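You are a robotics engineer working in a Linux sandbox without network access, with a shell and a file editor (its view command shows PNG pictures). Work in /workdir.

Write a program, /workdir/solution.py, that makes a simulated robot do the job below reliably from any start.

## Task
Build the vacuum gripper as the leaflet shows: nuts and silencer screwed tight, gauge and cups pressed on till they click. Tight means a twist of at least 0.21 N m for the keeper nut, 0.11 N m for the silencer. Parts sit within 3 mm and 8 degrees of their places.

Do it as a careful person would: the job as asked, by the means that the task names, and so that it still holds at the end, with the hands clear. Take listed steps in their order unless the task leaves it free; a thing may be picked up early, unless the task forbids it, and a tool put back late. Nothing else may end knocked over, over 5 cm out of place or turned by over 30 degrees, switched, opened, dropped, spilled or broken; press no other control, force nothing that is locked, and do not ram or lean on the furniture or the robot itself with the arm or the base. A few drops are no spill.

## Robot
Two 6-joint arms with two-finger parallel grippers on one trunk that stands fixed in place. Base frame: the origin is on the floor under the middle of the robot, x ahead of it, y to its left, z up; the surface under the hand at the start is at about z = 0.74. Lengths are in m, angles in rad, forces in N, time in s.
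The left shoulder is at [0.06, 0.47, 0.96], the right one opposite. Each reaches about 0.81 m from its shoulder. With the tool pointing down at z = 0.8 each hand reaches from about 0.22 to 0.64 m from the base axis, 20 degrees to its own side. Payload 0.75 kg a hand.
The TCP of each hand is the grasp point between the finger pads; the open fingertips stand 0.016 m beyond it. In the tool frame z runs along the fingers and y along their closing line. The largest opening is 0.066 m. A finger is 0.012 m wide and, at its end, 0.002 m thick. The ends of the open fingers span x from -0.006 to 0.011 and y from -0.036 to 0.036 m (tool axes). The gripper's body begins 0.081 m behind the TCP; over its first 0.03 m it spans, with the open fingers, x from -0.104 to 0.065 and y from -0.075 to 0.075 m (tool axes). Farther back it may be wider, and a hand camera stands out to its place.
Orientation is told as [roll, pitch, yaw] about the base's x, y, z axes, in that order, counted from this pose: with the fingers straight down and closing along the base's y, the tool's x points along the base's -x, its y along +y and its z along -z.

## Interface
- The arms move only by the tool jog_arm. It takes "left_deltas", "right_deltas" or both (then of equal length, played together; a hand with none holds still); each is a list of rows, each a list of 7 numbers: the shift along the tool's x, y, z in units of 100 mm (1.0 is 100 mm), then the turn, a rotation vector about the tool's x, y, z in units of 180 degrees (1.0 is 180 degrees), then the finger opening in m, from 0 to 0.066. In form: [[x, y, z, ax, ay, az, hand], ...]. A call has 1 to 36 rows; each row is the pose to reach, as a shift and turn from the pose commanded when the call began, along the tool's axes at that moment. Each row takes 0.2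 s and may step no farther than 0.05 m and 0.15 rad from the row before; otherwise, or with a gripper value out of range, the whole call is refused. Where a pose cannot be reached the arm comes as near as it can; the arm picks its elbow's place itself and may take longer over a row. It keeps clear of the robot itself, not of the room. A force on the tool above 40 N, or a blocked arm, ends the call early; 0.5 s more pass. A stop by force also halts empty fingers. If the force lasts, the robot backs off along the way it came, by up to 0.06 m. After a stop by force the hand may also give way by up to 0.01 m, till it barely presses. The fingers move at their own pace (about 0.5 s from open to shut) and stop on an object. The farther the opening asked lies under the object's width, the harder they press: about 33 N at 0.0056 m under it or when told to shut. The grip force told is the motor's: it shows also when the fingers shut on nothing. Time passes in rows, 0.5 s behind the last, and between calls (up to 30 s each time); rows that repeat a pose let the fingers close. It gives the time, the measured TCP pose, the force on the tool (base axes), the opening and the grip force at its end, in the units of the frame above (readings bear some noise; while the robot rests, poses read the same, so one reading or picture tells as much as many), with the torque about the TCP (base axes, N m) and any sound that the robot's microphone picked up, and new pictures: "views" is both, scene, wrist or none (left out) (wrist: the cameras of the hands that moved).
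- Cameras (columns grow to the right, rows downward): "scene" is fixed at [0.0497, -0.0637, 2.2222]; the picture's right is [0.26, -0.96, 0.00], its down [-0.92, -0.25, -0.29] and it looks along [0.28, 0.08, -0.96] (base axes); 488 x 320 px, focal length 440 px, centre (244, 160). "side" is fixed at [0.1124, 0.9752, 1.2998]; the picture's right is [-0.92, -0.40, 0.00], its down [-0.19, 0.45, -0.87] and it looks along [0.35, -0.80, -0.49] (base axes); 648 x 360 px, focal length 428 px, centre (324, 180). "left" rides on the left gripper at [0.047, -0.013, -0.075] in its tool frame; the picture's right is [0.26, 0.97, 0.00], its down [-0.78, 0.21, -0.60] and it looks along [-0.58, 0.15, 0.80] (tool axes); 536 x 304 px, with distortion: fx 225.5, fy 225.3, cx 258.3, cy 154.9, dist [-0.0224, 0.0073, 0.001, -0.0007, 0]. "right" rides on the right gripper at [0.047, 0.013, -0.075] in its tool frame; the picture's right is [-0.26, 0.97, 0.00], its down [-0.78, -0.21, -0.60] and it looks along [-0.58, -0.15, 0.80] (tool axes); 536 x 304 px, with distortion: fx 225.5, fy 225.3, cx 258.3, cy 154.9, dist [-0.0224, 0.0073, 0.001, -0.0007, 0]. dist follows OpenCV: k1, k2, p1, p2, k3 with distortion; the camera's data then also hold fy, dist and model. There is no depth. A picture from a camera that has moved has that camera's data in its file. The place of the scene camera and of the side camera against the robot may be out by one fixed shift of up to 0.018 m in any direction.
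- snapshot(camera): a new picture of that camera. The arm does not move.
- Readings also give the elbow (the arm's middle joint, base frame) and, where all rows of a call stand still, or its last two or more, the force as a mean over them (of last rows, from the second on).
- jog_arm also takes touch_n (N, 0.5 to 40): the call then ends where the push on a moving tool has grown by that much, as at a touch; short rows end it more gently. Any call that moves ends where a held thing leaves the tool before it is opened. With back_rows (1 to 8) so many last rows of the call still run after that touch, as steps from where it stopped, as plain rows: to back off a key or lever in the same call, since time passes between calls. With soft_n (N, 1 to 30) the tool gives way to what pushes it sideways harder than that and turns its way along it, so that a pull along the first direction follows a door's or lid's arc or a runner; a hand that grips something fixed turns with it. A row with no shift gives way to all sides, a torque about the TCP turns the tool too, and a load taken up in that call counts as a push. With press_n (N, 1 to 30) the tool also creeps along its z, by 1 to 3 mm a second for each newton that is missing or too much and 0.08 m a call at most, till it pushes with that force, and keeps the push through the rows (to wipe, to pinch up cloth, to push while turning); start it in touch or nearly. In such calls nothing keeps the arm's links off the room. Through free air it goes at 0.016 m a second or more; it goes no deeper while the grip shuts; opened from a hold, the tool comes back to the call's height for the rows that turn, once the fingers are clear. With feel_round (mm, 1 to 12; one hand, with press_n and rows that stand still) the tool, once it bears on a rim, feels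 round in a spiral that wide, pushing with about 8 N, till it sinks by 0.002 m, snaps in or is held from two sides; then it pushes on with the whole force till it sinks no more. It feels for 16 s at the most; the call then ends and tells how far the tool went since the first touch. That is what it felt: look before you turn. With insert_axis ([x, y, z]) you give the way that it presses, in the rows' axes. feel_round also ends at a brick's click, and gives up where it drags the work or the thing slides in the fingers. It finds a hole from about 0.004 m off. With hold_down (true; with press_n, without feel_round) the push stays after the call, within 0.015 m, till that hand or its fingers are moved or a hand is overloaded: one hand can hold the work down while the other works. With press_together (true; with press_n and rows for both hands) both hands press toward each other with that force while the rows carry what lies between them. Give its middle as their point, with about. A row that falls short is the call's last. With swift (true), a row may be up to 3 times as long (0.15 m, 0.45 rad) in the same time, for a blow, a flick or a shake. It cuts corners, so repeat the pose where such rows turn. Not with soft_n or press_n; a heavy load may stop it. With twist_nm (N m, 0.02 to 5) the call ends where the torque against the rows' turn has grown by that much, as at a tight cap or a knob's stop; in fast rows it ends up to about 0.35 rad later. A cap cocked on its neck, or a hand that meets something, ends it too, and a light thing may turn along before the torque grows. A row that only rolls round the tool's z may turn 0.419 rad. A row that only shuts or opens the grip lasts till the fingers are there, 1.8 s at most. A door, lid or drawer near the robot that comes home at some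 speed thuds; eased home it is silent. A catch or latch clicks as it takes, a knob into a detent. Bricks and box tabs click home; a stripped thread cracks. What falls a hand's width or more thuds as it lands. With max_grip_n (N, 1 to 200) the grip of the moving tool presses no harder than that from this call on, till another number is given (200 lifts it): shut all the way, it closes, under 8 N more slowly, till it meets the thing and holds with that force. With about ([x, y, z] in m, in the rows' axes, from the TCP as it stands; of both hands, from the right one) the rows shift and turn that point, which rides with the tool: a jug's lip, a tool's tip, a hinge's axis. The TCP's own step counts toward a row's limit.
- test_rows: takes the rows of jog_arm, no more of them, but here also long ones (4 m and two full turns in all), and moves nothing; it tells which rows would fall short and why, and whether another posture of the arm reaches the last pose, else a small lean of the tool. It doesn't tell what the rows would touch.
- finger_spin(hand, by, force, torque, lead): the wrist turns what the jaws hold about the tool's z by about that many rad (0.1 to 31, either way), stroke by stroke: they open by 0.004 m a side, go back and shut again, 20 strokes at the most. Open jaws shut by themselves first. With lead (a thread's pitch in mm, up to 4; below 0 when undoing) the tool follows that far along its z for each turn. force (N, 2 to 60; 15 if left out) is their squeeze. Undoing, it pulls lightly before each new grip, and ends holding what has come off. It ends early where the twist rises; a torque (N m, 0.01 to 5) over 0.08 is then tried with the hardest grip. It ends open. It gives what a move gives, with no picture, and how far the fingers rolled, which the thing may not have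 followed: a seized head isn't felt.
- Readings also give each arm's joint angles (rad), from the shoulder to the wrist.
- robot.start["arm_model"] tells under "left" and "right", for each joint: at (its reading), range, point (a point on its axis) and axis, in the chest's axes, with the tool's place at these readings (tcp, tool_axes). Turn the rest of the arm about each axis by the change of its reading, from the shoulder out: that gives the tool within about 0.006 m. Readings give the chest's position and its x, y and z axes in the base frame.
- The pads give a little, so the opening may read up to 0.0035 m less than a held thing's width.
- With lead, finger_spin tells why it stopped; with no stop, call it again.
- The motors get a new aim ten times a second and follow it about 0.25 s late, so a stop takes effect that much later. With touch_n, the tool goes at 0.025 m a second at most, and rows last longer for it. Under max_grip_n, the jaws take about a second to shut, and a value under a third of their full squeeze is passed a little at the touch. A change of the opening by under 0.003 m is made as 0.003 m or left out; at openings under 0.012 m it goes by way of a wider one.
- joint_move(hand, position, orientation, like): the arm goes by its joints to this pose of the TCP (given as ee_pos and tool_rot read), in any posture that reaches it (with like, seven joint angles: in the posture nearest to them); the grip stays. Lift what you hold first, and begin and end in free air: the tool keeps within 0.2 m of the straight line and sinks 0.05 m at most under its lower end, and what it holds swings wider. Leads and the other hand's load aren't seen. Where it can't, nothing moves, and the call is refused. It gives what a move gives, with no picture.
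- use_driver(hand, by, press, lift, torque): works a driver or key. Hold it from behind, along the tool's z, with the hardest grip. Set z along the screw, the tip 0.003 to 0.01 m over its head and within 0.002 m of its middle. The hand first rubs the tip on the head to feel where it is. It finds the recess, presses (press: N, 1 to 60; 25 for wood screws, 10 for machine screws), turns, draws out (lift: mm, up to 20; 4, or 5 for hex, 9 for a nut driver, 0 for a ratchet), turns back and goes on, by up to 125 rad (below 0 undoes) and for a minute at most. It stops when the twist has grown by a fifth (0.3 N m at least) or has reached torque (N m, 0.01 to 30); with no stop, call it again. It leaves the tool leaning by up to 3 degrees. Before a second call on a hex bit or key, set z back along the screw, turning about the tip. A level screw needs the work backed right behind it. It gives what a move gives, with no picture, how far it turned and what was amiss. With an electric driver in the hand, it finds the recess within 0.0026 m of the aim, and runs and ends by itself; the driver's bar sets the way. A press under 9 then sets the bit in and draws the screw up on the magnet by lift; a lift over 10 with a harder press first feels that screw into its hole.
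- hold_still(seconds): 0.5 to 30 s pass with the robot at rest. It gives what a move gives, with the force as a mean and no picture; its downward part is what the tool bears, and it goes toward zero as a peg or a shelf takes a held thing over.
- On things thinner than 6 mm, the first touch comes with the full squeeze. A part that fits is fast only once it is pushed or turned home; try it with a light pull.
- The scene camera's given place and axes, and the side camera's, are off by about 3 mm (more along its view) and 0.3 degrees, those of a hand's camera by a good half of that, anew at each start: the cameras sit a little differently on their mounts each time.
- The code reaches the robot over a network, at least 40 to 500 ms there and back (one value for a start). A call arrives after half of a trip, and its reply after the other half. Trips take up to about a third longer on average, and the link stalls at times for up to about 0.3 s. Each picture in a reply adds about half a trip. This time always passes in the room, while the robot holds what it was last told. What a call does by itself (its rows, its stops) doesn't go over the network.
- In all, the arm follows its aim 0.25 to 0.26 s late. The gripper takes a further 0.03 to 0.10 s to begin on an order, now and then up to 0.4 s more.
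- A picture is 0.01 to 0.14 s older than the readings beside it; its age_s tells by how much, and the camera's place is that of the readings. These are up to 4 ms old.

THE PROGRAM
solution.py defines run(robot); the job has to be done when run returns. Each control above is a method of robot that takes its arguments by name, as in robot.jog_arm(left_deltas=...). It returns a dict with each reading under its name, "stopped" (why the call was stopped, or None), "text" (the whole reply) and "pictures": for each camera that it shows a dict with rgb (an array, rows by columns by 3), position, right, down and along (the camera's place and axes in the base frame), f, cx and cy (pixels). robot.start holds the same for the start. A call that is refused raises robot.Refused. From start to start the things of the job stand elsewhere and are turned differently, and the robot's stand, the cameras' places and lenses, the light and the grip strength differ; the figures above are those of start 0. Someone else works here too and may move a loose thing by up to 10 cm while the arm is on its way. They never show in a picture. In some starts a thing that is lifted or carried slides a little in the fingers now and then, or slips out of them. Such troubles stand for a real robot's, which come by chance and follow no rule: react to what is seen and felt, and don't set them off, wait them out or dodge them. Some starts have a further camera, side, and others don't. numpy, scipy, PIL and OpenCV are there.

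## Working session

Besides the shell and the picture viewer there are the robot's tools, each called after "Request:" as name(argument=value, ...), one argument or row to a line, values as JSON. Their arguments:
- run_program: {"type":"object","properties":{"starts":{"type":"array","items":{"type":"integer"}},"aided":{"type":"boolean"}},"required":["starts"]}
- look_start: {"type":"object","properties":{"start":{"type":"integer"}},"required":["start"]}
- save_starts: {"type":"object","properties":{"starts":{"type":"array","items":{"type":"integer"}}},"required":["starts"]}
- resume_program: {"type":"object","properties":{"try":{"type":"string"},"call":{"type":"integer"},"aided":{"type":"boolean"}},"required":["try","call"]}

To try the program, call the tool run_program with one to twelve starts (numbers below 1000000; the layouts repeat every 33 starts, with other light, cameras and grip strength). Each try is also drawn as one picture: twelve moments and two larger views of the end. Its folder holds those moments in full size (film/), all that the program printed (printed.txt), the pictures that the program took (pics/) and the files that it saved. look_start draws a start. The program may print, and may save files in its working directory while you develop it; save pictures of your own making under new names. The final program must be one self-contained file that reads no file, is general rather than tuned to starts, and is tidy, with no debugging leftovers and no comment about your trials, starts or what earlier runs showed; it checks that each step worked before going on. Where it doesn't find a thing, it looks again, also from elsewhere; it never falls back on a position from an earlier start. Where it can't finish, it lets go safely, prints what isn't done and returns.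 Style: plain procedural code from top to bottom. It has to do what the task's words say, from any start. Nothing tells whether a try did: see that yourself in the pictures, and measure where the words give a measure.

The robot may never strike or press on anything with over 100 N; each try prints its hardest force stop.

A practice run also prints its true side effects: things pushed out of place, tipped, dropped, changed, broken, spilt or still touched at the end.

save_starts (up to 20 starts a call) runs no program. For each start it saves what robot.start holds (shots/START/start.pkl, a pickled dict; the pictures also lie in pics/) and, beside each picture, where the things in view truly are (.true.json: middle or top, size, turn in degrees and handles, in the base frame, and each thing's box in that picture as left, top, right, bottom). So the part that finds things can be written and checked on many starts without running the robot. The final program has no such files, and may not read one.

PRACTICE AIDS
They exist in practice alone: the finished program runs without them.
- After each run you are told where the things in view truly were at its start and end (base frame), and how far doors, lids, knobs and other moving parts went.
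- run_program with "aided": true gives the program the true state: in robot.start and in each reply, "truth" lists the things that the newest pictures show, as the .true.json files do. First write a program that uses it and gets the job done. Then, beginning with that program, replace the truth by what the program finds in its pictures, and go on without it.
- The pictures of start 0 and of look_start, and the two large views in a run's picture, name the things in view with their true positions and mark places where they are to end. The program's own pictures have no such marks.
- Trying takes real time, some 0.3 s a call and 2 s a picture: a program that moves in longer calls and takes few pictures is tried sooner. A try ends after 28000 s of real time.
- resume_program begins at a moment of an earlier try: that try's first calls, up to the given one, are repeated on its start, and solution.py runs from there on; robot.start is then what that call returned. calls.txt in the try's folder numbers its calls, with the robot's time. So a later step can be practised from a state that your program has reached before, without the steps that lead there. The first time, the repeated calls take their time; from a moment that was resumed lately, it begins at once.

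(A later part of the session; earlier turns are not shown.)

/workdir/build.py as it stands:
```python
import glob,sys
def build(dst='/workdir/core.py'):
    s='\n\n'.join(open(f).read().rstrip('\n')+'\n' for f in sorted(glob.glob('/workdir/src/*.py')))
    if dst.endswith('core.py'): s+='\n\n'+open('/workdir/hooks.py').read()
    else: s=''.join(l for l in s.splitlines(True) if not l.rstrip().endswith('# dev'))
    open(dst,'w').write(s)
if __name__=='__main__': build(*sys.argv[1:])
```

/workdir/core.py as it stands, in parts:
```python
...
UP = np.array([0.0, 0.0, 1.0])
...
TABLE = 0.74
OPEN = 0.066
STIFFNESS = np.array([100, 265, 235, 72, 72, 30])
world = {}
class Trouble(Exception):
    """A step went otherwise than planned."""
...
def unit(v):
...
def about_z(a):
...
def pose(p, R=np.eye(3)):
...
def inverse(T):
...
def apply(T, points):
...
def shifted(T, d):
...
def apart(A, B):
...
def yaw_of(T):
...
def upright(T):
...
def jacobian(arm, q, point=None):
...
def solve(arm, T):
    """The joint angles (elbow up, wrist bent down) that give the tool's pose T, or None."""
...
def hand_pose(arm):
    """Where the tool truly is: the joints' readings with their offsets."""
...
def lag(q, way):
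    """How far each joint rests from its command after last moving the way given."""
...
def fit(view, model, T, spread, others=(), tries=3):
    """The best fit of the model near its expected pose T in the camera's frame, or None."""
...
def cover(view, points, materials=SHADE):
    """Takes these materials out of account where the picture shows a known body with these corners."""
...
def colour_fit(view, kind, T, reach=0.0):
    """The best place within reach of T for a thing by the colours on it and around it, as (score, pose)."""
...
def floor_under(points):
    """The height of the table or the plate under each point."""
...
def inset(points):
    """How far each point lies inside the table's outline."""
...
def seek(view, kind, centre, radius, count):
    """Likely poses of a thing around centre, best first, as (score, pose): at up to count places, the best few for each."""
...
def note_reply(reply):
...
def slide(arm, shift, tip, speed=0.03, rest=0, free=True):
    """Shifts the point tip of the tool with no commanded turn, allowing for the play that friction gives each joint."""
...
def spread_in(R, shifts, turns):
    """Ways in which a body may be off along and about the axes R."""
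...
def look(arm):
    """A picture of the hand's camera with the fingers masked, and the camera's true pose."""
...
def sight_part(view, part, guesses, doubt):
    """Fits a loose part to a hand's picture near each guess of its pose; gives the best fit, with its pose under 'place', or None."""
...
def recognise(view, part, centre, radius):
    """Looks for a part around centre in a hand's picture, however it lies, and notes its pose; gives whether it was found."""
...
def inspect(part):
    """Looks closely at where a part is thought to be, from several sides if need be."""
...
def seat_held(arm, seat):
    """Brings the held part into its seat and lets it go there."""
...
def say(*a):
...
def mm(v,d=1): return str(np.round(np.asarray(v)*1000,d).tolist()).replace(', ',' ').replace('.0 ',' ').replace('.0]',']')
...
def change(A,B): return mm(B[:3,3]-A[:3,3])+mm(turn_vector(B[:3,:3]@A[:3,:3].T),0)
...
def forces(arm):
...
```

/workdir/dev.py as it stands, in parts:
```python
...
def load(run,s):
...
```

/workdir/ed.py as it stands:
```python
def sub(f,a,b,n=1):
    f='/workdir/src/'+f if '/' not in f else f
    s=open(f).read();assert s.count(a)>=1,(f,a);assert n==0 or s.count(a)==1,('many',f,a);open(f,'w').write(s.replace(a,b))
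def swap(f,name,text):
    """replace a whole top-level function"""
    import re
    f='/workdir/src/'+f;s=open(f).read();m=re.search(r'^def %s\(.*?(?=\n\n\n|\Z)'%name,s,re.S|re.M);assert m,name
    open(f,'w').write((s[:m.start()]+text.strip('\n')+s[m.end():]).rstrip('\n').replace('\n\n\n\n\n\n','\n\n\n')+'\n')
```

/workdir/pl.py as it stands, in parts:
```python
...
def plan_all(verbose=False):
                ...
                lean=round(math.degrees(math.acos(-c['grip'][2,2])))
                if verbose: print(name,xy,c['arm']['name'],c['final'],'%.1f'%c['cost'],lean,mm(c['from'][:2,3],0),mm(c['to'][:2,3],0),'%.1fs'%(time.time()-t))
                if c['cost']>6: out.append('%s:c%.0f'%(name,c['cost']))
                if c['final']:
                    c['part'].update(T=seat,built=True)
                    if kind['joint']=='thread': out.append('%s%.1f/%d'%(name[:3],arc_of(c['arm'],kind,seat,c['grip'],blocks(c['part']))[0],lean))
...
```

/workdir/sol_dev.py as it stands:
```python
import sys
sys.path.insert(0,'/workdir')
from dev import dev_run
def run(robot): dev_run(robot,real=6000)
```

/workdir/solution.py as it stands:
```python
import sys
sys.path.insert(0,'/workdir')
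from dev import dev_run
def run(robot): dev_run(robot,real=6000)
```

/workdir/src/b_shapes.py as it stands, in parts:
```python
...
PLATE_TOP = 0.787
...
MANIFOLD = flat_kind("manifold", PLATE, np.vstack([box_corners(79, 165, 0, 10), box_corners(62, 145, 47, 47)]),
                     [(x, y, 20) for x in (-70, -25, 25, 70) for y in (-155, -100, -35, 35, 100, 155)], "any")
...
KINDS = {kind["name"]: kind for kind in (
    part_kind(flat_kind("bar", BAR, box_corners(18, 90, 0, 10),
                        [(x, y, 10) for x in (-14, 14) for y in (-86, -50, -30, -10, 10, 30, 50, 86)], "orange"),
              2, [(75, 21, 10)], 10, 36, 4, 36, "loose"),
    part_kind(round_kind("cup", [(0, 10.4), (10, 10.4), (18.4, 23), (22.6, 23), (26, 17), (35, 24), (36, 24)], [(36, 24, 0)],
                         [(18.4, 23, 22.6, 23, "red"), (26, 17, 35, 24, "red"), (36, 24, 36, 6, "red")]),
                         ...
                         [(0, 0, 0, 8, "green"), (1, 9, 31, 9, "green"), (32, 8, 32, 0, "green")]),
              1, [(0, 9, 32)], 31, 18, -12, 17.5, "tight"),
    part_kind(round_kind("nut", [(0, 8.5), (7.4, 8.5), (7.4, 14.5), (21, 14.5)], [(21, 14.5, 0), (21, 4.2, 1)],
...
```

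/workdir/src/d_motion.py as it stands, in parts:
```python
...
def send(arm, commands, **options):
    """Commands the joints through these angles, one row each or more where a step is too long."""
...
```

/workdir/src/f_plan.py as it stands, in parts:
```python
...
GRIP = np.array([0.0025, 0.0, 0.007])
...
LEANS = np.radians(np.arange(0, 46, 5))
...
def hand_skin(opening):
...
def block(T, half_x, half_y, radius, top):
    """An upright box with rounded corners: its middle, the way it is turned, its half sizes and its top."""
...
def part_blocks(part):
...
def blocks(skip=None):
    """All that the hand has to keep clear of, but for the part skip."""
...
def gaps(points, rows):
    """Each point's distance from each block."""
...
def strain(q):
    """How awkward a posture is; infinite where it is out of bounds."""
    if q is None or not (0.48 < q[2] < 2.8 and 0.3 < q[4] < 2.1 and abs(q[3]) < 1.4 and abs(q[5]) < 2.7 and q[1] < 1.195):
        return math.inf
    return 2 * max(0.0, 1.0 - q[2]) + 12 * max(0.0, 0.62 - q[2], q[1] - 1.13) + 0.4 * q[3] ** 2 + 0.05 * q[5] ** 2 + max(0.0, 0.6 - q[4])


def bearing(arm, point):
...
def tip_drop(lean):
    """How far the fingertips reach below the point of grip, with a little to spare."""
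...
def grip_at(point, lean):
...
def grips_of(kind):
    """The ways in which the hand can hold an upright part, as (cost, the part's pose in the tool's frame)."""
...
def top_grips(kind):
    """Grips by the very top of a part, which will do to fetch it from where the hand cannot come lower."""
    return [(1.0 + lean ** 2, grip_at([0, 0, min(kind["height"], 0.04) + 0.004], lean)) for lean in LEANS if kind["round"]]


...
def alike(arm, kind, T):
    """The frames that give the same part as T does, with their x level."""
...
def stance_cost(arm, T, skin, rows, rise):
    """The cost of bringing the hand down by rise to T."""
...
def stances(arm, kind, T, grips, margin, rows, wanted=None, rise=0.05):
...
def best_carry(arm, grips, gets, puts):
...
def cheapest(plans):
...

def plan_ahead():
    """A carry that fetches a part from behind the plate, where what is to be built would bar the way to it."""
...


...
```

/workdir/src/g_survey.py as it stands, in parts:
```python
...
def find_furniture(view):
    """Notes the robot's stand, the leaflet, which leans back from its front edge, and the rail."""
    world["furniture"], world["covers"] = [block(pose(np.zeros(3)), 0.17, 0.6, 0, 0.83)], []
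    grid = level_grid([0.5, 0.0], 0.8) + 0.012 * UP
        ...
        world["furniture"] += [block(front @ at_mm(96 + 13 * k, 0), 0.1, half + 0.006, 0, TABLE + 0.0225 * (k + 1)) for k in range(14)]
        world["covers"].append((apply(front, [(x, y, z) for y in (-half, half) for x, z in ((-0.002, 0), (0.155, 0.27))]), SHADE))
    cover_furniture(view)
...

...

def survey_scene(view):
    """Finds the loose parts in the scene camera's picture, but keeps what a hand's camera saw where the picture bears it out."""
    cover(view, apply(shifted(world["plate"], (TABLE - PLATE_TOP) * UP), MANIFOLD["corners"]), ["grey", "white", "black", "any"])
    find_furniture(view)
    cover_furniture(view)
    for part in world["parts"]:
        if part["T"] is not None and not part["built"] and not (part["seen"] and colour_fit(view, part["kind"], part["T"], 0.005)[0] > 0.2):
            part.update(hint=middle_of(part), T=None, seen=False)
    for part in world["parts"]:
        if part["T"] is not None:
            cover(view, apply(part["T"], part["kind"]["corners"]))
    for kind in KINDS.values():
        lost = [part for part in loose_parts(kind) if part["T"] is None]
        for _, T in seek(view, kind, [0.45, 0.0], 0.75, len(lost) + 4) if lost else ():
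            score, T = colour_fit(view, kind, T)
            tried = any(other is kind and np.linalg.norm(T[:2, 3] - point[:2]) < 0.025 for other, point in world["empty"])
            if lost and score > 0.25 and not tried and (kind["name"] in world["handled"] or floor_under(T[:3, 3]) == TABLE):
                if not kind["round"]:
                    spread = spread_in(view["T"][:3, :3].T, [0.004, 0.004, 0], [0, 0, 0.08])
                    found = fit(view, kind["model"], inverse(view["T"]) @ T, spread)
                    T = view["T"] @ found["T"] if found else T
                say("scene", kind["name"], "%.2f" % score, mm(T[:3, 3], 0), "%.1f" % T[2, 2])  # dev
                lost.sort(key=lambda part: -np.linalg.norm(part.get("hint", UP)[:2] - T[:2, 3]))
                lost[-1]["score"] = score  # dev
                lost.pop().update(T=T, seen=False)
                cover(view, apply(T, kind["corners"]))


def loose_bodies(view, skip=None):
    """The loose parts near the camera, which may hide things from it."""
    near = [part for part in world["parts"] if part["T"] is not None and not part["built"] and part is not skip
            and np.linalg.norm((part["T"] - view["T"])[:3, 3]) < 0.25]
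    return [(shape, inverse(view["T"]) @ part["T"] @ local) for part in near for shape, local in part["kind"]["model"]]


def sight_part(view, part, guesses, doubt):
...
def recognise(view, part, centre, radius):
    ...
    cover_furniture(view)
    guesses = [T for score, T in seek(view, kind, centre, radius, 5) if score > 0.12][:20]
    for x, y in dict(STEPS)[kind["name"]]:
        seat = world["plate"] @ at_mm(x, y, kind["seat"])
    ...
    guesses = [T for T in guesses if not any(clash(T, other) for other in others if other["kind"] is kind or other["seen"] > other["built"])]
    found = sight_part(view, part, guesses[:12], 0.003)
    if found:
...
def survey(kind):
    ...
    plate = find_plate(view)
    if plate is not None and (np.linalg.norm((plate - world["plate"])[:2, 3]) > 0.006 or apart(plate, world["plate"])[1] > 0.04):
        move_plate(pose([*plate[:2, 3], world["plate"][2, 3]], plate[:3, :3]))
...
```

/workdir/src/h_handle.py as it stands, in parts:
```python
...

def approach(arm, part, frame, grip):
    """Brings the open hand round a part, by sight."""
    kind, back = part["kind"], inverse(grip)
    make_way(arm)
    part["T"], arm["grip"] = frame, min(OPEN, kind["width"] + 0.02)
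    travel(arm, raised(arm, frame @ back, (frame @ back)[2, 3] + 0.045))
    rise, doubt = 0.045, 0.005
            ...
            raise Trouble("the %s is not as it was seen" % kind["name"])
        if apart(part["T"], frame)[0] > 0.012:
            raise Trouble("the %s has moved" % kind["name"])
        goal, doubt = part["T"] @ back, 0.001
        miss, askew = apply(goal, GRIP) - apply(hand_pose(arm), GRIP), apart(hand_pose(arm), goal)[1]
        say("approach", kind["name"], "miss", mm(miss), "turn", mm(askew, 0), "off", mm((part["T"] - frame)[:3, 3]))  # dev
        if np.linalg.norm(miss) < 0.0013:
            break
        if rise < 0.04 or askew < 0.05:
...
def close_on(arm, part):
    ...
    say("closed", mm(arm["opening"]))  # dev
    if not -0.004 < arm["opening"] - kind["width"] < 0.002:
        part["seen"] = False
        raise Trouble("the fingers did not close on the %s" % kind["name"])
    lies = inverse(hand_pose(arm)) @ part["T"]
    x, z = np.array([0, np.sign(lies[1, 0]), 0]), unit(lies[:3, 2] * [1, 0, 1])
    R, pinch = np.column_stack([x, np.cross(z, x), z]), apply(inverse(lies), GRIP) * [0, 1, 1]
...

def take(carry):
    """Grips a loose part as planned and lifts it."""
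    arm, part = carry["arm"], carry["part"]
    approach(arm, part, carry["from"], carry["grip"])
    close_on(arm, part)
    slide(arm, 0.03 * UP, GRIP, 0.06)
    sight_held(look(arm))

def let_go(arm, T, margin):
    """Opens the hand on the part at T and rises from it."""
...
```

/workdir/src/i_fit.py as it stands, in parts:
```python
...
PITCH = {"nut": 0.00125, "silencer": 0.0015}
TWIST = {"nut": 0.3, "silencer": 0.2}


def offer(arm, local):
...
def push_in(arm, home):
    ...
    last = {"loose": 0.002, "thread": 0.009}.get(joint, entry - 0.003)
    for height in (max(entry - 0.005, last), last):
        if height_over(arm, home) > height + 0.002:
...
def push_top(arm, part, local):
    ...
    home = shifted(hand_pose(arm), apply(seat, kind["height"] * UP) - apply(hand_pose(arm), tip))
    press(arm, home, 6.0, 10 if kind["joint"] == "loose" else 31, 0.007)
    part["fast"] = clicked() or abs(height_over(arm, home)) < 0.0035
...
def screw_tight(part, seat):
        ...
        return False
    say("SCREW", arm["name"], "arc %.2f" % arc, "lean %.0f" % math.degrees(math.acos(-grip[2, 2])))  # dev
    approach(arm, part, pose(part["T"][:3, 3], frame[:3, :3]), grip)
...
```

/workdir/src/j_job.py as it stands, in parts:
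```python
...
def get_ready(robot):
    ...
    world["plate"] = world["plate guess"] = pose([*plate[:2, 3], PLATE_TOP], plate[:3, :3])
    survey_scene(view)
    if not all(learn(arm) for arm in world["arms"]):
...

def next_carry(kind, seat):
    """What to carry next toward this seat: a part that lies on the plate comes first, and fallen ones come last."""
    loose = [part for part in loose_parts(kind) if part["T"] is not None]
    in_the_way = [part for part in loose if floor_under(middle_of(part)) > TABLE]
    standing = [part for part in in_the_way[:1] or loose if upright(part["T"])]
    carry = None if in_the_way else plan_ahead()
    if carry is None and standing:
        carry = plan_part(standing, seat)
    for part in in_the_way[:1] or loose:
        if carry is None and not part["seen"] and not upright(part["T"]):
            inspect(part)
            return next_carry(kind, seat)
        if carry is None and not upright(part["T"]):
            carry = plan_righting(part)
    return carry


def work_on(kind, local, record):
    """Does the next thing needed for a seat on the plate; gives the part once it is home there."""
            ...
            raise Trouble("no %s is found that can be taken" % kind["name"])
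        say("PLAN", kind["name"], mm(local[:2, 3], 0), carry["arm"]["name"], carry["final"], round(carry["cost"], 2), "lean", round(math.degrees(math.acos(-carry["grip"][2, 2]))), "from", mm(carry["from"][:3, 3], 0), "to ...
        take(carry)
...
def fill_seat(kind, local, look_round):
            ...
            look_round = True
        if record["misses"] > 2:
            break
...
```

View /workdir/v/t.jpg

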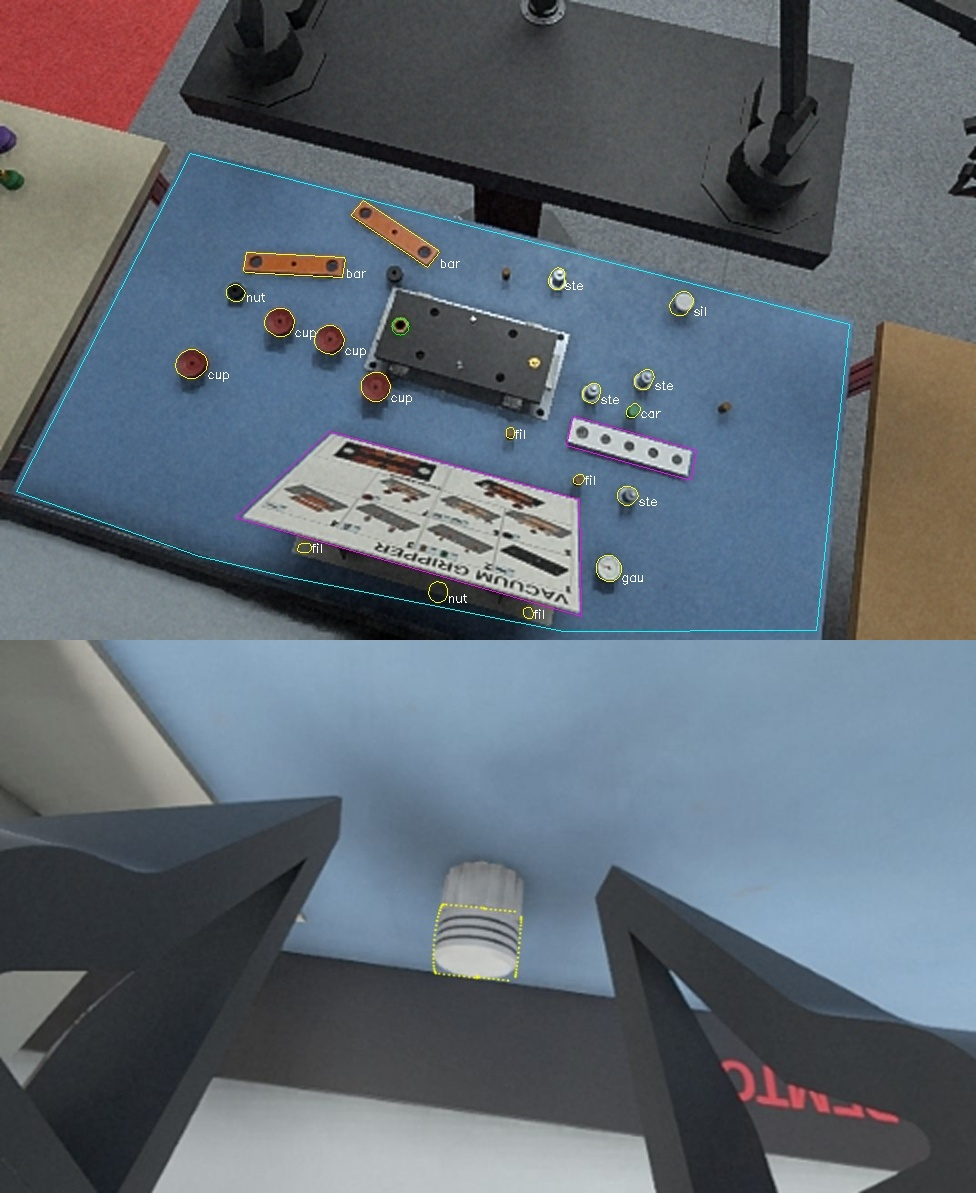

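```bash
cd /workdir; cp -r src /tmp/src_023; cat > /tmp/e1.py <<'E'
import sys;sys.path.insert(0,'/workdir')
from ed import *
sub('b_shapes.py','31, 18, -12, 17.5, "tight"','31, 18, -14, 19.5, "tight"')
swap('d_motion.py','bear','''
def bear(arm, poses, force):
    """Commands the tool through these poses with a downward push of force (N) on top."""
    commands, last = [], arm["q"] + arm["offsets"]
    for T in poses:
        q = solve(arm, T)
        if q is not None:
            arm["way"], last = np.where(abs(q - last) > 1e-9, np.clip((q - last) / 0.001, -1, 1), arm["way"]), q
            commands.append(q - arm["offsets"] - lag(q, arm["way"]) - force * jacobian(arm, q, apply(T, GRIP))[2] / STIFFNESS)
    return send(arm, commands or [arm["command"]])
''')
swap('i_fit.py','press','''
def press(arm, home, force, limit, depth, sways=0):
    """Sinks along the upright line through the tool's pose home, pushing from force up to limit (N) where it is held up,
    till it is depth below home or clicks; then eases off. Up to sways times it sways to all sides, which frees a part jammed askew."""
    trim, height, still, world["heard"] = np.zeros(3), height_over(arm, home), 0, ""
    swayed = math.inf
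    for _ in range(40):
        off = (apply(hand_pose(arm), GRIP) - apply(home, GRIP)) * [1, 1, 0]
        trim = np.clip(trim - 0.5 * off, -0.003, 0.003)
        T = shifted(home, (height - 0.0015) * UP + trim)
        if still and sways and (height < swayed - 0.0005 or height > 0.002):
            sways, swayed, still = sways - 1, height, -1
            reply = bear(arm, [shifted(T, d) for d in np.repeat(SWAY, 2, 0)], 0.85 * force)
            say("sway")  # dev
        else:
            reply = bear(arm, [T], force)
        sunk, height = height - height_over(arm, home), height_over(arm, home)
        say("press %.1f h" % force, mm(height), "d", change(shifted(home, height * UP), hand_pose(arm)), *forces(arm))  # dev
        still = still + 1 if sunk < 0.0004 and force >= limit else 0
        if reply["stopped"] or height < -depth or still > 1 or clicked() or np.linalg.norm(off) > 0.005:
            break
        force = min(limit, force + float(np.clip(2.5 - 1000 * sunk, -1, 2.5)) + 0.1 * force * (sunk < 0.0004))
    if not reply["stopped"] and limit > 5:
        bear(arm, [shifted(home, height * UP)] * 2, -1)
''')
sub('i_fit.py','TWIST = {"nut": 0.3, "silencer": 0.2}\n','TWIST = {"nut": 0.3, "silencer": 0.2}\nSWAY = 0.0025 * np.array([(1, 0, 0), (-1, 0, 0), (0, 1, 0), (0, -1, 0), (0, 0, 0)])\n')
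sub('i_fit.py','press(arm, home, 6.0, 10 if kind["joint"] == "loose" else 31, 0.007)','press(arm, home, 6.0, {"loose": 10, "tight": 27, "snap": 31}[kind["joint"]], 0.007, 4)')
sub('i_fit.py','max(entry - 0.005, last)','max(entry - 0.007, last)')
# survey
sub('g_survey.py','for x, z in ((-0.002, 0), (0.155, 0.27))]','for x, z in ((-0.002, 0), (0.155, 0.27), (0.25, 0))]')
swap('g_survey.py','survey_scene','''
def survey_scene(view):
    """Finds the loose parts in the scene camera's picture, but keeps what a hand's camera saw where the picture bears it out."""
    cover(view, apply(shifted(world["plate"], (TABLE - PLATE_TOP) * UP), MANIFOLD["corners"]), ["grey", "white", "black", "any"])
    find_furniture(view)
    cover_furniture(view)
    for part in world["parts"]:
        if part["T"] is not None and not part["built"] and not (part["seen"] and colour_fit(view, part["kind"], part["T"], 0.005)[0] > 0.2):
            part.update(hint=middle_of(part), T=None, seen=False)
    for part in world["parts"]:
        if part["T"] is not None:
            cover(view, apply(part["T"], part["kind"]["corners"]))
    for kind in KINDS.values():
        for least in (0.45, 0.25):
            survey_kind(view, kind, least)


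def survey_kind(view, kind, least):
    """Gives the lost parts of a kind the places where the scene camera's picture shows their colours with at least this score."""
    lost = [part for part in loose_parts(kind) if part["T"] is None]
    for _, T in seek(view, kind, [0.45, 0.0], 0.75, len(lost) + 4) if lost else ():
        score, T = colour_fit(view, kind, T)
        tried = any(other is kind and np.linalg.norm(T[:2, 3] - point[:2]) < 0.025 for other, point in world["empty"])
        near = min(np.linalg.norm(T[:2, 3] - arm["shoulder"][:2]) for arm in world["arms"]) < 0.8
        if lost and score > least and near and not tried and (kind["name"] in world["handled"] or floor_under(T[:3, 3]) == TABLE):
            if not kind["round"]:
                spread = spread_in(view["T"][:3, :3].T, [0.004, 0.004, 0], [0, 0, 0.08])
                found = fit(view, kind["model"], inverse(view["T"]) @ T, spread)
                T = view["T"] @ found["T"] if found else T
            say("scene", kind["name"], "%.2f" % score, mm(T[:3, 3], 0), "%.1f" % T[2, 2])  # dev
            lost.sort(key=lambda part: -np.linalg.norm(part.get("hint", UP)[:2] - T[:2, 3]))
            lost[-1]["score"] = score  # dev
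            lost.pop().update(T=T, seen=False)
            cover(view, apply(T, kind["corners"]))
''')
sub('g_survey.py','[:2, 3]) > 0.006 or apart(plate, world["plate"])[1] > 0.04)','[:2, 3]) > 0.01 or apart(plate, world["plate"])[1] > 0.05)')
sub('j_job.py','record["misses"] > 2','record["misses"] > 4')
sub('h_handle.py','''    if not -0.004 < arm["opening"] - kind["width"] < 0.002:
        part["seen"] = False
''','''    if not -0.004 < arm["opening"] - kind["width"] < 0.002:
        part["seen"] = False
        if arm["opening"] > 0.01:
            give_up_place(part)
''')
sub('g_survey.py','block(pose(np.zeros(3)), 0.17, 0.6, 0, 0.83)','block(pose(np.zeros(3)), 0.173, 0.6, 0, 0.885)')
# far parts
sub('f_plan.py','0.3 < q[4] < 2.1 and abs(q[3]) < 1.4 and abs(q[5]) < 2.7 and q[1] < 1.195','0.2 < q[4] < 2.1 and abs(q[3]) < 1.4 and abs(q[5]) < 2.7 and q[1] < 1.215')
sub('f_plan.py','''    return 2 * max(0.0, 1.0 - q[2]) + 12 * max(0.0, 0.62 - q[2], q[1] - 1.13) + 0.4''','''    edge = max(0.0, 0.62 - q[2], q[1] - 1.13, 0.32 - q[4])
    return 2 * max(0.0, 1.0 - q[2]) + 12 * edge + 0.4''')
sub('f_plan.py','''min(kind["height"], 0.04) + 0.004], lean)) for lean in LEANS if kind["round"]]''','''min(kind["height"], 0.04) + 0.004], lean))
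            for lean in np.radians(np.arange(0, 56, 5)) if kind["round"]]''')
sub('f_plan.py','''def plan_ahead():''','''def plan_nearer(part):
    """A short carry toward a shoulder, for an upright part at the edge of reach."""
    kind, rows = part["kind"], blocks(part)
    grips, plans = grips_of(kind) + top_grips(kind), []
    for arm in world["arms"]:
        gets = stances(arm, kind, part["T"], grips, 0.02, rows)
        steps = [d * about_z(bearing(arm, part["T"][:3, 3]) + a)[:, 0] for d in (0.03, 0.06, 0.1) for a in (-0.6, 0, 0.6)]
        for spot in [shifted(part["T"], -step) for step in steps] if gets else ():
            if gaps(apply(spot, kind["corners"]), rows[1:]).min() > 0.01 and inset(spot[:3, 3]) > 0.03:
                carry = best_carry(arm, grips, gets, stances(arm, kind, spot, grips, 0.012, rows, gets))
                plans.append(dict(carry, cost=carry["cost"] + 2 * reach_cost(kind, spot, rows), part=part, final=False))
    return cheapest(plans)


def plan_ahead():''')
sub('j_job.py','''        carry = plan_part(standing, seat)
''','''        carry = plan_part(standing, seat) or cheapest(filter(None, map(plan_nearer, standing)))
''')
E
python /tmp/e1.py && python build.py && python sv.py 020,021,022,023
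```

```text
99 2.1s [486 95] yaw 0.2 furn 16 err 3.5 low lying lost
100 1.7s [491 144] yaw -0.2 furn 16 err 3.4 low lying lost
101 2.0s [489 6] yaw -0.1 furn 16 err 4.2 low lying lost
102 1.9s [487 -1] yaw -0.1 furn 16 err 3.3 low lying lost
103 1.7s [485 8] yaw -0.3 furn 16 err 3.4 low lying lost
104 2.1s [487 -3] yaw 0.1 furn 16 err 3.7 low lying lost
105 1.9s [482 -8] yaw 0.1 furn 16 err 3.1 low lying lost
106 1.9s [539 56] yaw 0.1 furn 16 err 4.9 low lying lost
107 2.3s [476 92] yaw 0.0 furn 16 err 3.9 low lying lost
108 2.0s [496 203] yaw -0.1 furn 16 err 3.9 low lying lost
109 2.7s [471 163] yaw -0.0 furn 16 err 3.8 low lying lost
110 2.6s [430 44] yaw -0.3 furn 16 err 3.9 low lying lost
111 1.8s [391 -10] yaw -0.1 furn 16 err 3.3 low lying lost
112 1.9s [440 52] yaw -0.2 furn 16 err 3.6 low lying lost
113 1.9s [485 4] yaw 0.2 furn 16 err 4.6 low lying lost
114 1.8s [481 13] yaw -0.0 furn 16 err 4.1 low lying lost
115 2.7s [482 94] yaw 0.2 furn 16 err 4.4 low lying lost
116 2.0s [486 96] yaw 0.1 furn 16 err 5.5 low lying lost tilt:filter
117 1.7s [533 -2] yaw 0.1 furn 16 err 7.0 low lying lost tilt:filter
118 1.8s [430 55] yaw 0.1 furn 16 err 10.0 low lying nut nut lost tilt:nut
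119 1.7s [491 -9] yaw -0.4 furn 16 err 4.4 low lying lost
120 1.9s [429 48] yaw -0.1 furn 16 err 3.7 low lying lost
121 1.7s [441 -53] yaw -0.1 furn 16 err 3.1 low lying lost
122 2.6s [474 -111] yaw -0.0 furn 16 err 2.9 low lying lost
123 2.9s [466 47] yaw 0.0 furn 16 err 3.1 low lying lost
124 2.2s [489 4] yaw 0.0 furn 16 err 3.6 low lying lost
125 1.9s [492 50] yaw 0.4 furn 16 err 4.7 low lying lost
126 1.9s [495 90] yaw 0.2 furn 16 err 4.5 low lying lost
127 1.7s [487 41] yaw -0.0 furn 16 err 3.6 low lying lost
128 1.8s [489 97] yaw 0.6 furn 16 err 6.4 low lying lost
129 2.0s [491 99] yaw -0.2 furn 16 err 2.4 low lying lost
130 2.0s [437 56] yaw 0.0 furn 16 err 3.7 low lying lost
```

```bash
cd /workdir; cat > rc.py <<'E'
"""offline recognise test on logged wrist pictures"""
from sv import *
import copy
core.show=lambda *a:None
def restore(L,k):
    e=L[k];world['plate']=e['plate'];world['parts']=[dict(kind=KINDS[n],T=None if T is None else T.copy(),seen=sn,built=b,fast=f) for n,T,sn,b,f in e['parts']]
    world['built']=list(PLATE)+[(sh,inverse(e['plate'])@p['T']@pl) for p in world['parts'] if p['built'] for sh,pl in p['kind']['model']]
    j=k
    while 'left_joint angles' not in L[j]['r']: j-=1
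    world['heard']='';note_reply(L[j]['r'])
    for a in world['arms']:
        s=e['arms'][a['name']];a.update(offsets=s['offsets'],mount=s['mount'],command=s['command'],way=s['way'],held=None)
    cam=e['kw']['camera'];arm=[a for a in world['arms'] if a['name']==cam][0]
    class R:
        def snapshot(s,camera): return e['r']
    world['robot']=R();return look(arm)
def cases(run,s):
    out=[];prev=''
    lines=open('/workdir/runs/%s_start%d/notes.txt'%(run,s)).read().split('\n')
    for a,b in zip(lines,lines[1:]):
        if ' PLAN ' in a and ' part ' in b: out.append((int(re.search(r'#(\d+)',b)[1])-1,b.split('part ')[1].split()[0],np.array(re.search(r'from \[(.*?)\]',a)[1].split(),float)/1000))
    return out
if __name__=='__main__':
  run=sys.argv[1];rng=np.random.default_rng(0)
  for s in map(int,sys.argv[2:]):
    survey_of(run,s);L=load(run,s);res=[]
    for k,name,p in cases(run,s)[::2]+([(768,'silencer',np.array([0.787,0.364,0.74]))] if (run,s)==('023',125) else []):
        v=restore(L,k);part=min([q for q in world['parts'] if q['kind']['name']==name and q['T'] is not None],key=lambda q:np.linalg.norm(q['T'][:3,3]-p))
        ref=sight_part(v,part,[part['T']],0.006);part['T']=shifted(part['T'],rng.normal(size=3)*[.01,.01,0]);t=time.time()
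        ok=recognise(v,part,middle_of(part),0.04)
        res.append('%s:%s'%(name[:3],'none' if not ok else 'noref' if not ref else '%.0f%s'%(1000*np.linalg.norm((part['T']-ref['place'])[:3,3]),'' if upright(part['T']) else 'LYING'))+'/%.0fs'%(time.time()-t))
    print(s,*res,flush=True)
E
time python rc.py 023 125 126 128
```

```text
125 car:0/0s fil:0/0s fil:0/0s ste:0/1s ste:0/1s bar:7/1s nut:0/1s nut:0/1s gau:0/1s sil:38LYING/2s
126 car:0/0s fil:0/0s fil:0/0s ste:0/1s ste:0/1s bar:1/1s nut:0/1s gau:0/1s cup:0/1s cup:0/1s cup:0/1s
128 car:0/0s fil:0/0s fil:0/0s ste:0/1s ste:0/0s bar:0/0s nut:0/1s gau:0/1s cup:0/1s cup:0/1s cup:0/1s
real	0m38.706s
user	0m38.062s
sys	0m0.896s
```

```bash
cd /workdir; cat > /tmp/t.py <<'E'
import sys;sys.path.insert(0,'/workdir')
from rc import *
survey_of('023',125);L=load('023',125);v=restore(L,768);part=[q for q in world['parts'] if q['kind']['name']=='silencer'][0]
print(mm(part['T'][:3,3]),mm(v['T'][:3,3]),v['T'][:3,2])
cover_furniture(v)
G=seek(v,part['kind'],middle_of(part),0.04,5)
for d in(0.003,0.008):
 for sc,T in [(9,part['T'])]+G[:12]:
    k=part['kind'];back=inverse(v['T']);yaw=0 if abs(T[2,2])>.95 else 40*0.003
    f=fit(v,k['model'],back@T,spread_in(back[:3,:3],[d,d,0.0015],[0.004,0.004,yaw]),(),4)
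    if f: print(d,'%.2f'%sc,mm(T[:3,3],0),'%.1f'%T[2,2],'->',mm((v['T']@f['T'])[:3,3],0),fs(f),'%.2f'%colour_fit(v,k,v['T']@f['T'])[0])
E
python /tmp/t.py
```

```text
[786.7 363.7 740] [630.9 358.9 830.3] [ 0.90812175  0.02309312 -0.41806888]
0.003 9.00 [787 364 740] 1.0 -> [784 366 741] m0.84 n74 s2 0.91
0.003 0.81 [807 366 740] 1.0 -> [800 367 736] m0.51 n42 s12 0.90
0.003 0.95 [805 388 757] -0.0 -> [808 387 757] m0.49 n48 s1 0.87
0.003 0.94 [815 353 757] 0.0 -> [816 350 756] m0.62 n46 s1 0.85
0.003 0.93 [809 387 757] 0.0 -> [811 387 756] m0.53 n53 s0 0.84
0.003 0.90 [802 367 778] -1.0 -> [795 367 774] m0.55 n64 s10 0.89
0.003 0.60 [737 353 757] 0.0 -> [739 352 758] m0.35 n54 s1 0.54
0.003 0.57 [733 367 757] 0.0 -> [736 369 758] m0.35 n55 s3 0.53
0.003 0.56 [743 347 757] -0.0 -> [743 347 758] m0.35 n53 s1 0.55
0.003 0.33 [757 362 740] 1.0 -> [755 362 739] m0.27 n28 s1 0.27
0.003 0.37 [751 362 778] -1.0 -> [754 361 778] m0.28 n40 s1 0.40
0.008 9.00 [787 364 740] 1.0 -> [784 366 741] m0.84 n74 s0 0.91
0.008 0.81 [807 366 740] 1.0 -> [784 366 741] m0.83 n74 s8 0.91
0.008 0.95 [805 388 757] -0.0 -> [811 387 756] m0.55 n55 s1 0.91
0.008 0.94 [815 353 757] 0.0 -> [816 350 756] m0.61 n47 s1 0.85
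0.008 0.93 [809 387 757] 0.0 -> [811 387 756] m0.52 n50 s0 0.87
0.008 0.90 [802 367 778] -1.0 -> [782 366 777] m0.60 n71 s6 0.97
0.008 0.60 [737 353 757] 0.0 -> [741 358 757] m0.39 n58 s2 0.53
0.008 0.57 [733 367 757] 0.0 -> [738 369 757] m0.37 n56 s1 0.52
0.008 0.56 [743 347 757] -0.0 -> [746 344 758] m0.33 n48 s0 0.56
0.008 0.33 [757 362 740] 1.0 -> [784 366 741] m0.83 n74 s12 0.91
0.008 0.37 [751 362 778] -1.0 -> [781 366 778] m0.58 n72 s15 0.97
```

```bash
cd /workdir; python - <<'E'
from ed import *
sub('g_survey.py','found = sight_part(view, part, guesses[:12], 0.003)','found = sight_part(view, part, guesses[:12], 0.007)')
sub('g_survey.py','''    guesses = [T for score, T in seek(view, kind, centre, radius, 5) if score > 0.12][:20]
''','''    guesses = [T for T in [part["T"]] if T is not None] + [T for score, T in seek(view, kind, centre, radius, 5) if score > 0.12][:20]
''')
E
python build.py; time python rc.py 023 125 126 128 129 130; (time python pl.py 020,021,022,023) > /tmp/pl.txt 2>&1; cat /tmp/pl.txt
```

```text
125 car:0/0s fil:0/0s fil:0/0s ste:0/1s ste:0/1s bar:0/1s nut:0/1s nut:0/1s gau:0/1s sil:0/2s
126 car:0/0s fil:0/0s fil:0/0s ste:0/1s ste:0/1s bar:0/1s nut:0/1s gau:0/1s cup:0/1s cup:0/1s cup:0/1s
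128 car:0/0s fil:0/0s fil:0/0s ste:0/1s ste:0/1s bar:0/1s nut:0/1s gau:0/1s cup:0/1s cup:0/2s cup:0/1s
129 cup:0/1s fil:0/0s fil:0/0s ste:0/1s ste:0/1s bar:0/1s bar:0/1s nut:0/1s sil:0/1s cup:0/1s cup:0/1s
130 car:0/0s fil:0/0s fil:0/0s ste:0/1s ste:0/1s bar:0/1s bar:noref/1s bar:0/1s nut:0/1s gau:0/1s cup:0/1s cup:0/1s
Still running in the background as job /tmp/bash_jobs.1000/8223792c48e0 (pid 6941).
real	1m12.759s
user	1m11.774s
sys	0m1.271s
```

```bash
sleep 240; cat /tmp/pl.txt
```

```text
99 hops 4 early:cup nut2.4/15 nut1.0/35 sil1.0/25 20s
100 hops 4 nut3.8/0 nut:c6 nut3.8/10 sil1.4/15 14s
101 hops 2 nut1.4/35 nut1.7/15 sil3.8/0 14s
102 hops 2 nut1.0/30 nut2.1/15 sil3.8/0 12s
103 hops 3 early:stem early:cup nut1.4/35 nut1.7/15 sil3.8/5 12s
104 hops 2 early:stem nut1.4/30 nut2.1/15 sil3.8/0 7s
105 hops 1 nut1.7/35 nut2.1/10 sil3.8/0 12s
106 hops 4 nut1.4/35 nut1.0/35 sil1.7/25 17s
107 hops 2 nut2.8/15 nut1.0/35 sil0.9/35 12s
108 hops 4 nut3.8/0 nut3.8/0 sil3.8/0 19s
109 hops 2 early:cup bar:c7 NOPLAN:bar(-40, 0) puts[28, 2] at[668 -236] gets[0, 0] free[0, 0] near[(81, 68), (81, 45)] nut3.8/15 nut1.9/35 sil2.8/10 14s
110 hops 0 NOPLAN:bar(-40, 0) puts[28, 25] at[254 -252] gets[0, 0] free[0, 9] near[(81, 145), (160, 32)] nut1.4/30 nut1.7/15 sil1.0/25 12s
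111 hops 1 NOPLAN:bar(-40, 0) puts[28, 27] at[223 -250] gets[0, 0] free[2, 8] near[(50, 145), (113, 32)] nut2.8/10 nut3.8/10 sil0.5/35 30s
112 hops 1 nut1.4/35 nut1.4/15 sil1.0/25 8s
113 hops 1 nut1.0/30 nut1.7/15 sil3.8/10 9s
114 hops 2 early:stem nut1.0/30 nut1.7/15 sil3.8/10 10s
115 hops 5 nut2.4/10 nut1.0/35 sil1.0/30 25s
116 hops 4 nut2.4/15 nut1.0/35 sil1.0/25 25s
117 hops 3 nut0.7/35 nut1.7/25 sil2.8/5 10s
118 hops 4 nut1.4/35 nut1.7/20 sil1.4/25 21s
119 hops 4 early:filter early:cup nut1.4/30 nut2.1/15 sil3.8/0 14s
120 hops 1 early:cup nut2.8/10 nut1.7/15 sil1.0/25 16s
121 hops 2 early:cup nut2.8/15 nut3.8/0 sil3.8/0 19s
122 hops 2 nut3.8/0 nut3.8/5 sil1.6/40 14s
123 hops 3 early:cup nut1.0/35 nut1.4/20 sil0.7/30 18s
124 hops 1 nut1.0/30 nut2.1/15 sil3.8/0 16s
125 hops 2 nut1.7/25 nut1.7/35 sil2.8/25 17s
126 hops 4 nut2.1/15 nut1.0/35 sil1.0/30 17s
127 hops 2 early:cup nut0.7/35 nut1.0/20 sil0.5/35 15s
128 hops 2 nut2.1/10 nut1.0/35 sil1.0/25 26s
129 hops 3 early:cup nut2.4/15 nut0.7/35 sil1.0/25 18s
130 hops 0 nut1.4/35 nut1.7/20 sil3.5/25 19s

real	8m32.236s
user	8m29.817s
sys	0m2.320s
```

```bash
cd /workdir; cat > /tmp/e2.py <<'E'
import sys;sys.path.insert(0,'/workdir')
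from ed import *
sub('f_plan.py','''def plan_ahead():''','''def towed(T, shift):
    """The poses of a bar that is drawn by shift at the hole in its +y end, while the rest of it trails."""
    hook, along, poses = apply(T, HOLE), T[:3, 1], []
    for _ in range(12):
        hook, along = hook + shift / 12, unit(0.114 * along + shift / 12)
        poses.append(pose(hook - HOLE[1] * along, about_z(math.atan2(-along[0], along[1]))))
    return poses


def plan_towing(part):
    """A way to draw a bar that the hand cannot grip to where it can, with the shut fingers hooked in one of its holes."""
    kind, rows, skin, tows = part["kind"], blocks(part), hand_skin(0.0), []
    spine = np.linspace([0, -0.075, 0.005], [0, 0.075, 0.005], 7)
    grips = [(lean ** 2, grip_at([0, -0.004 * math.sin(lean), tip_drop(lean) + 0.002], lean)) for lean in LEANS[:8]]
    least = min(0.03, gaps(apply(part["T"], spine), rows[1:]).min() - 0.002)
    for T in alike(None, kind, part["T"]):
        for arm in world["arms"]:
            hooks = stances(arm, {"round": True, "width": 0.0}, pose(apply(T, HOLE)), grips, 0.0, rows)
            for shift in [d * about_z(a)[:, 0] for d in (0.05, 0.09, 0.14) for a in np.radians(np.arange(0, 360, 22.5))] if hooks else ():
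                way = towed(T, shift)
                points = np.vstack([apply(B, spine) for B in way])
                if gaps(points, rows[1:]).min() > least and inset(apply(way[-1], spine)).min() > 0:
                    tools = [(grips[n][0] + cost, frame @ inverse(grips[n][1])) for n, (cost, frame) in hooks.items()]
                    cost, tool = min(((cost + max(stance_cost(arm, shifted(tool, s * shift), skin, rows, 0.03) for s in (0.33, 0.67, 1)), tool)
                                      for cost, tool in tools), key=lambda option: option[0])
                    if cost < math.inf:
                        cost += 2 * reach_cost(kind, way[-1], rows) + 10 * np.linalg.norm(shift)
                        tows.append({"cost": cost, "arm": arm, "part": part, "grip": inverse(tool) @ T, "from": T, "to": way[-1], "tow": shift})
    return cheapest(tows)


def plan_clearing(part):
    """A carry that takes away one of the loose things that stand close round a part."""
    others = [other for other in world["parts"] if other is not part and not other["built"] and other["T"] is not None and upright(other["T"])]
    near = sorted((gaps(middle_of(part)[None], np.array(part_blocks(other))).min(), k) for k, other in enumerate(others))
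    return next(filter(None, (plan_aside(others[k], part_blocks(part)) for gap, k in near if gap < 0.1)), None)


def plan_ahead():''')
sub('b_shapes.py','''BAR = (''','''HOLE = np.array([0.0, 0.07, 0.0])
BAR = (''')
swap('j_job.py','next_carry','''
def next_carry(kind, seat):
    """What to carry next toward this seat: a part that lies on the plate comes first; fallen ones and those hard to reach come last."""
    loose = [part for part in loose_parts(kind) if part["T"] is not None]
    in_the_way = [part for part in loose if floor_under(middle_of(part)) > TABLE][:1]
    loose = in_the_way or loose
    standing = [part for part in loose if upright(part["T"])]
    carry = None if in_the_way else plan_ahead()
    if carry is None and standing:
        carry = plan_part(standing, seat)
    for part in loose:
        if carry is None and not part["seen"] and not upright(part["T"]):
            inspect(part)
            return next_carry(kind, seat)
        if carry is None:
            carry = plan_righting(part) if not upright(part["T"]) else plan_nearer(part) if kind["round"] else plan_towing(part)
    return carry or next(filter(None, map(plan_clearing, loose)), None)
''')
sub('j_job.py','''        take(carry)
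        if carry["final"]:
            seat_held(carry["arm"], seat)
        else:
            set_down(carry["arm"], carry["to"])
''','''        if "tow" in carry:
            tow(carry)
        elif carry["final"]:
            take(carry)
            seat_held(carry["arm"], seat)
        else:
            take(carry)
            set_down(carry["arm"], carry["to"])
''')
sub('j_job.py','carry["final"], round','carry.get("final", "tow"), round')
sub('h_handle.py','''def approach(arm, part, frame, grip):
    """Brings the open hand round a part, by sight."""
    kind, back = part["kind"], inverse(grip)
    make_way(arm)
    part["T"], arm["grip"] = frame, min(OPEN, kind["width"] + 0.02)
''','''def approach(arm, part, frame, grip, shut=False):
    """Brings the hand to a part by sight, open round it unless shut."""
    kind, back = part["kind"], inverse(grip)
    make_way(arm)
    part["T"], arm["grip"] = frame, 0.0 if shut else min(OPEN, kind["width"] + 0.02)
''')
sub('h_handle.py','''        if apart(part["T"], frame)[0] > 0.012:
            raise Trouble("the %s has moved" % kind["name"])
        goal, doubt = part["T"] @ back, 0.001
''','''        goal, doubt = part["T"] @ back, 0.001
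        moved = apart(goal, frame @ back)[0]
        if moved > 0.03 or (moved > 0.012 and stance_cost(arm, goal, hand_skin(arm["grip"]), blocks(part), 0.03) == math.inf):
            raise Trouble("the %s has moved" % kind["name"])
''')
sub('h_handle.py','''def let_go(''','''def tow(carry):
    """Hooks the shut fingers into a bar's hole and draws it over the table."""
    arm, part = carry["arm"], carry["part"]
    approach(arm, part, carry["from"], carry["grip"], True)
    part.update(T=towed(part["T"], carry["tow"])[-1], seen=False)
    slide(arm, carry["tow"], GRIP, 0.04, rest=1)
    say("TOWED", mm(hand_pose(arm)[:3, 3]), *forces(arm))  # dev
    slide(arm, -0.003 * unit(carry["tow"]), GRIP, rest=1)
    slide(arm, 0.04 * UP, GRIP, 0.06)
    inspect(part)


def let_go(''')
sub('/workdir/pl.py',"c['arm']['name'],c['final'],","c['arm']['name'],c.get('final','tow'),")
sub('/workdir/pl.py',"                if c['final']:\n","                if 'tow' in c: c['final']=False;out.append('TOW%s/%d->%s yaw%.0f'%(mm(c['tow'][:2],0),lean,mm(c['to'][:2,3],0),math.degrees(yaw_of(c['to']))))\n                if c['final']:\n")
E
python /tmp/e2.py && python build.py && (python pl.py 020 109 & python pl.py 021 110 111; wait)
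```

```text
cartridge (0, -118) left False 1.4 30 [603 71] [280 -40] 3.0s
cartridge (0, -118) left True 1.7 35 [739 573] [471 45] 5.1s
filter (40, 70) left True 0.4 0 [401 479] [511 233] 0.8s
filter (40, -70) left True 0.5 15 [615 332] [511 93] 0.6s
filter (-40, 70) left True 0.8 20 [676 485] [431 233] 0.3s
filter (-40, -70) left True 1.0 25 [712 456] [431 93] 0.2s
stem (40, 70) left True 0.3 0 [431 545] [511 233] 0.4s
stem (40, -70) left True 0.5 10 [393 641] [511 93] 0.4s
stem (-40, 70) left True 0.3 0 [336 286] [431 233] 0.3s
stem (-40, -70) left True 0.3 0 [336 576] [431 93] 0.2s
bar (40, 0) right False 6.8 0 [455 -344] [260 -180] 0.3s
bar (40, 0) left True 4.7 30 [260 -180] [511 163] 1.7s
bar (-40, 0) right tow 3.0 20 [668 -236] [622 -254] 1.3s
bar (-40, 0) right True 5.6 40 [622 -254] [431 163] 1.9s
nut (40, 0) left True 0.7 15 [378 -48] [511 163] 1.6s
nut (-40, 0) left True 1.5 35 [435 -114] [431 163] 0.5s
gauge (0, 118) left True 0.3 0 [288 195] [471 281] 0.7s
silencer (0, -118) left True 0.5 10 [486 617] [471 45] 0.3s
cup (40, 70) left True 0.1 0 [297 51] [511 233] 2.0s
cup (40, -70) left True 0.2 15 [280 -40] [511 93] 1.2s
cup (-40, 70) left True 0.3 5 [363 129] [431 233] 1.0s
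cup (-40, -70) left True 0.6 30 [329 -125] [431 93] 0.1s
109 hops 3 early:cup bar:c7 TOW[-90 0]/20->[622 -254] yaw138 nut3.8/15 nut1.9/35 sil2.8/10 22sTraceback (most recent call last):
  File "/workdir/pl.py", line 36, in <module>
    t=time.time();survey_of(run,s);print(s,*plan_all(len(sys.argv)==3),'%.0fs'%(time.time()-t),flush=True)
                                            ~~~~~~~~^^^^^^^^^^^^^^^^^^
  File "/workdir/pl.py", line 20, in plan_all
    lean=round(math.degrees(math.acos(-c['grip'][2,2])))
                            ~~~~~~~~~^^^^^^^^^^^^^^^^^
ValueError: math domain error
```

```bash
cd /workdir; sed -i "s/math.acos(-c\['grip'\]\[2,2\])/math.acos(min(1,-c['grip'][2,2]))/" pl.py; sed -i 's/math.acos(-carry\["grip"\]\[2, 2\])/math.acos(min(1, -carry["grip"][2, 2]))/' src/j_job.py; sed -i 's/math.acos(-grip\[2, 2\])/math.acos(min(1, -grip[2, 2]))/' src/i_fit.py; python build.py; (python pl.py 021 110 111 & python pl.py 023 125 | grep -E "sil|hops"; wait); python fake.py 020 99 | tail -3; python fake.py 020 109 0.05 3 | tail -3
```

```text
110 hops 1 TOW[35 35]/0->[278 -212] yaw-27 nut1.4/30 nut1.7/15 sil1.0/25 20s
silencer (0, -118) left False 5.5 50 [790 358] [280 120] 1.3s
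silencer (0, -118) right True 0.7 25 [280 120] [492 -68] 1.9s
125 hops 2 nut1.7/25 nut1.7/35 sil2.8/25 24s
111 hops 2 bar:c13 TOW[19 46]/25->[237 -202] yaw-14 nut2.8/10 nut3.8/10 sil0.5/35 48s
The vacuum gripper is built.
built 19 sim 1349 real 42 calls 798
Trying again: the gauge slipped.
The vacuum gripper is built.
built 19 sim 1341 real 38 calls 789
```

```bash
cd /workdir; for d in runs/021_start*; do stat -c '%w %y %n' $d/log.pkl | cut -c12-19,47-55,72-; done; free -m; df -h /workdir | tail -1; du -sh runs; du -sh runs/023_start126; sed -i 's/real=6000/real=11000/' sol_dev.py; cp sol_dev.py solution.py
```

```text
13:01:31 13:01:42 runs/021_start110/log.pkl
13:01:59 13:02:11 runs/021_start111/log.pkl
13:02:28 13:02:39 runs/021_start112/log.pkl
13:02:27 13:02:38 runs/021_start113/log.pkl
13:01:32 13:01:42 runs/021_start114/log.pkl
13:02:27 13:02:38 runs/021_start115/log.pkl
13:02:00 13:02:12 runs/021_start116/log.pkl
13:02:00 13:02:11 runs/021_start117/log.pkl
13:01:32 13:01:43 runs/021_start118/log.pkl
13:02:27 13:02:38 runs/021_start119/log.pkl
13:01:32 13:01:41 runs/021_start120/log.pkl
13:01:59 13:02:11 runs/021_start121/log.pkl
               total        used        free      shared  buff/cache   available
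Mem:            3984         366        3438          13         414        3617
Swap:              0           0           0
/dev/vda        252G  4.4G   77G   6% /
2.8G	runs
216M	runs/023_start126
```

```bash
cd /workdir; for d in runs/023_start* runs/020_start*; do stat -c '%w %y %n' $d/log.pkl | cut -c12-19,47-55,72-; done
```

```text
13:25:04 14:29:52 runs/023_start125/log.pkl
13:25:04 14:36:37 runs/023_start126/log.pkl
13:25:04 13:34:30 runs/023_start127/log.pkl
13:25:04 14:34:41 runs/023_start128/log.pkl
13:25:16 14:37:36 runs/023_start129/log.pkl
13:25:16 14:37:49 runs/023_start130/log.pkl
12:43:28 12:43:38 runs/020_start100/log.pkl
12:44:04 12:44:10 runs/020_start101/log.pkl
12:43:46 12:43:56 runs/020_start102/log.pkl
12:43:47 12:43:52 runs/020_start103/log.pkl
12:43:29 12:43:37 runs/020_start104/log.pkl
12:43:48 12:43:56 runs/020_start105/log.pkl
12:44:02 12:44:07 runs/020_start106/log.pkl
12:44:02 12:44:09 runs/020_start107/log.pkl
12:43:28 12:43:38 runs/020_start108/log.pkl
12:43:46 12:43:56 runs/020_start109/log.pkl
12:43:28 12:43:38 runs/020_start99/log.pkl
```

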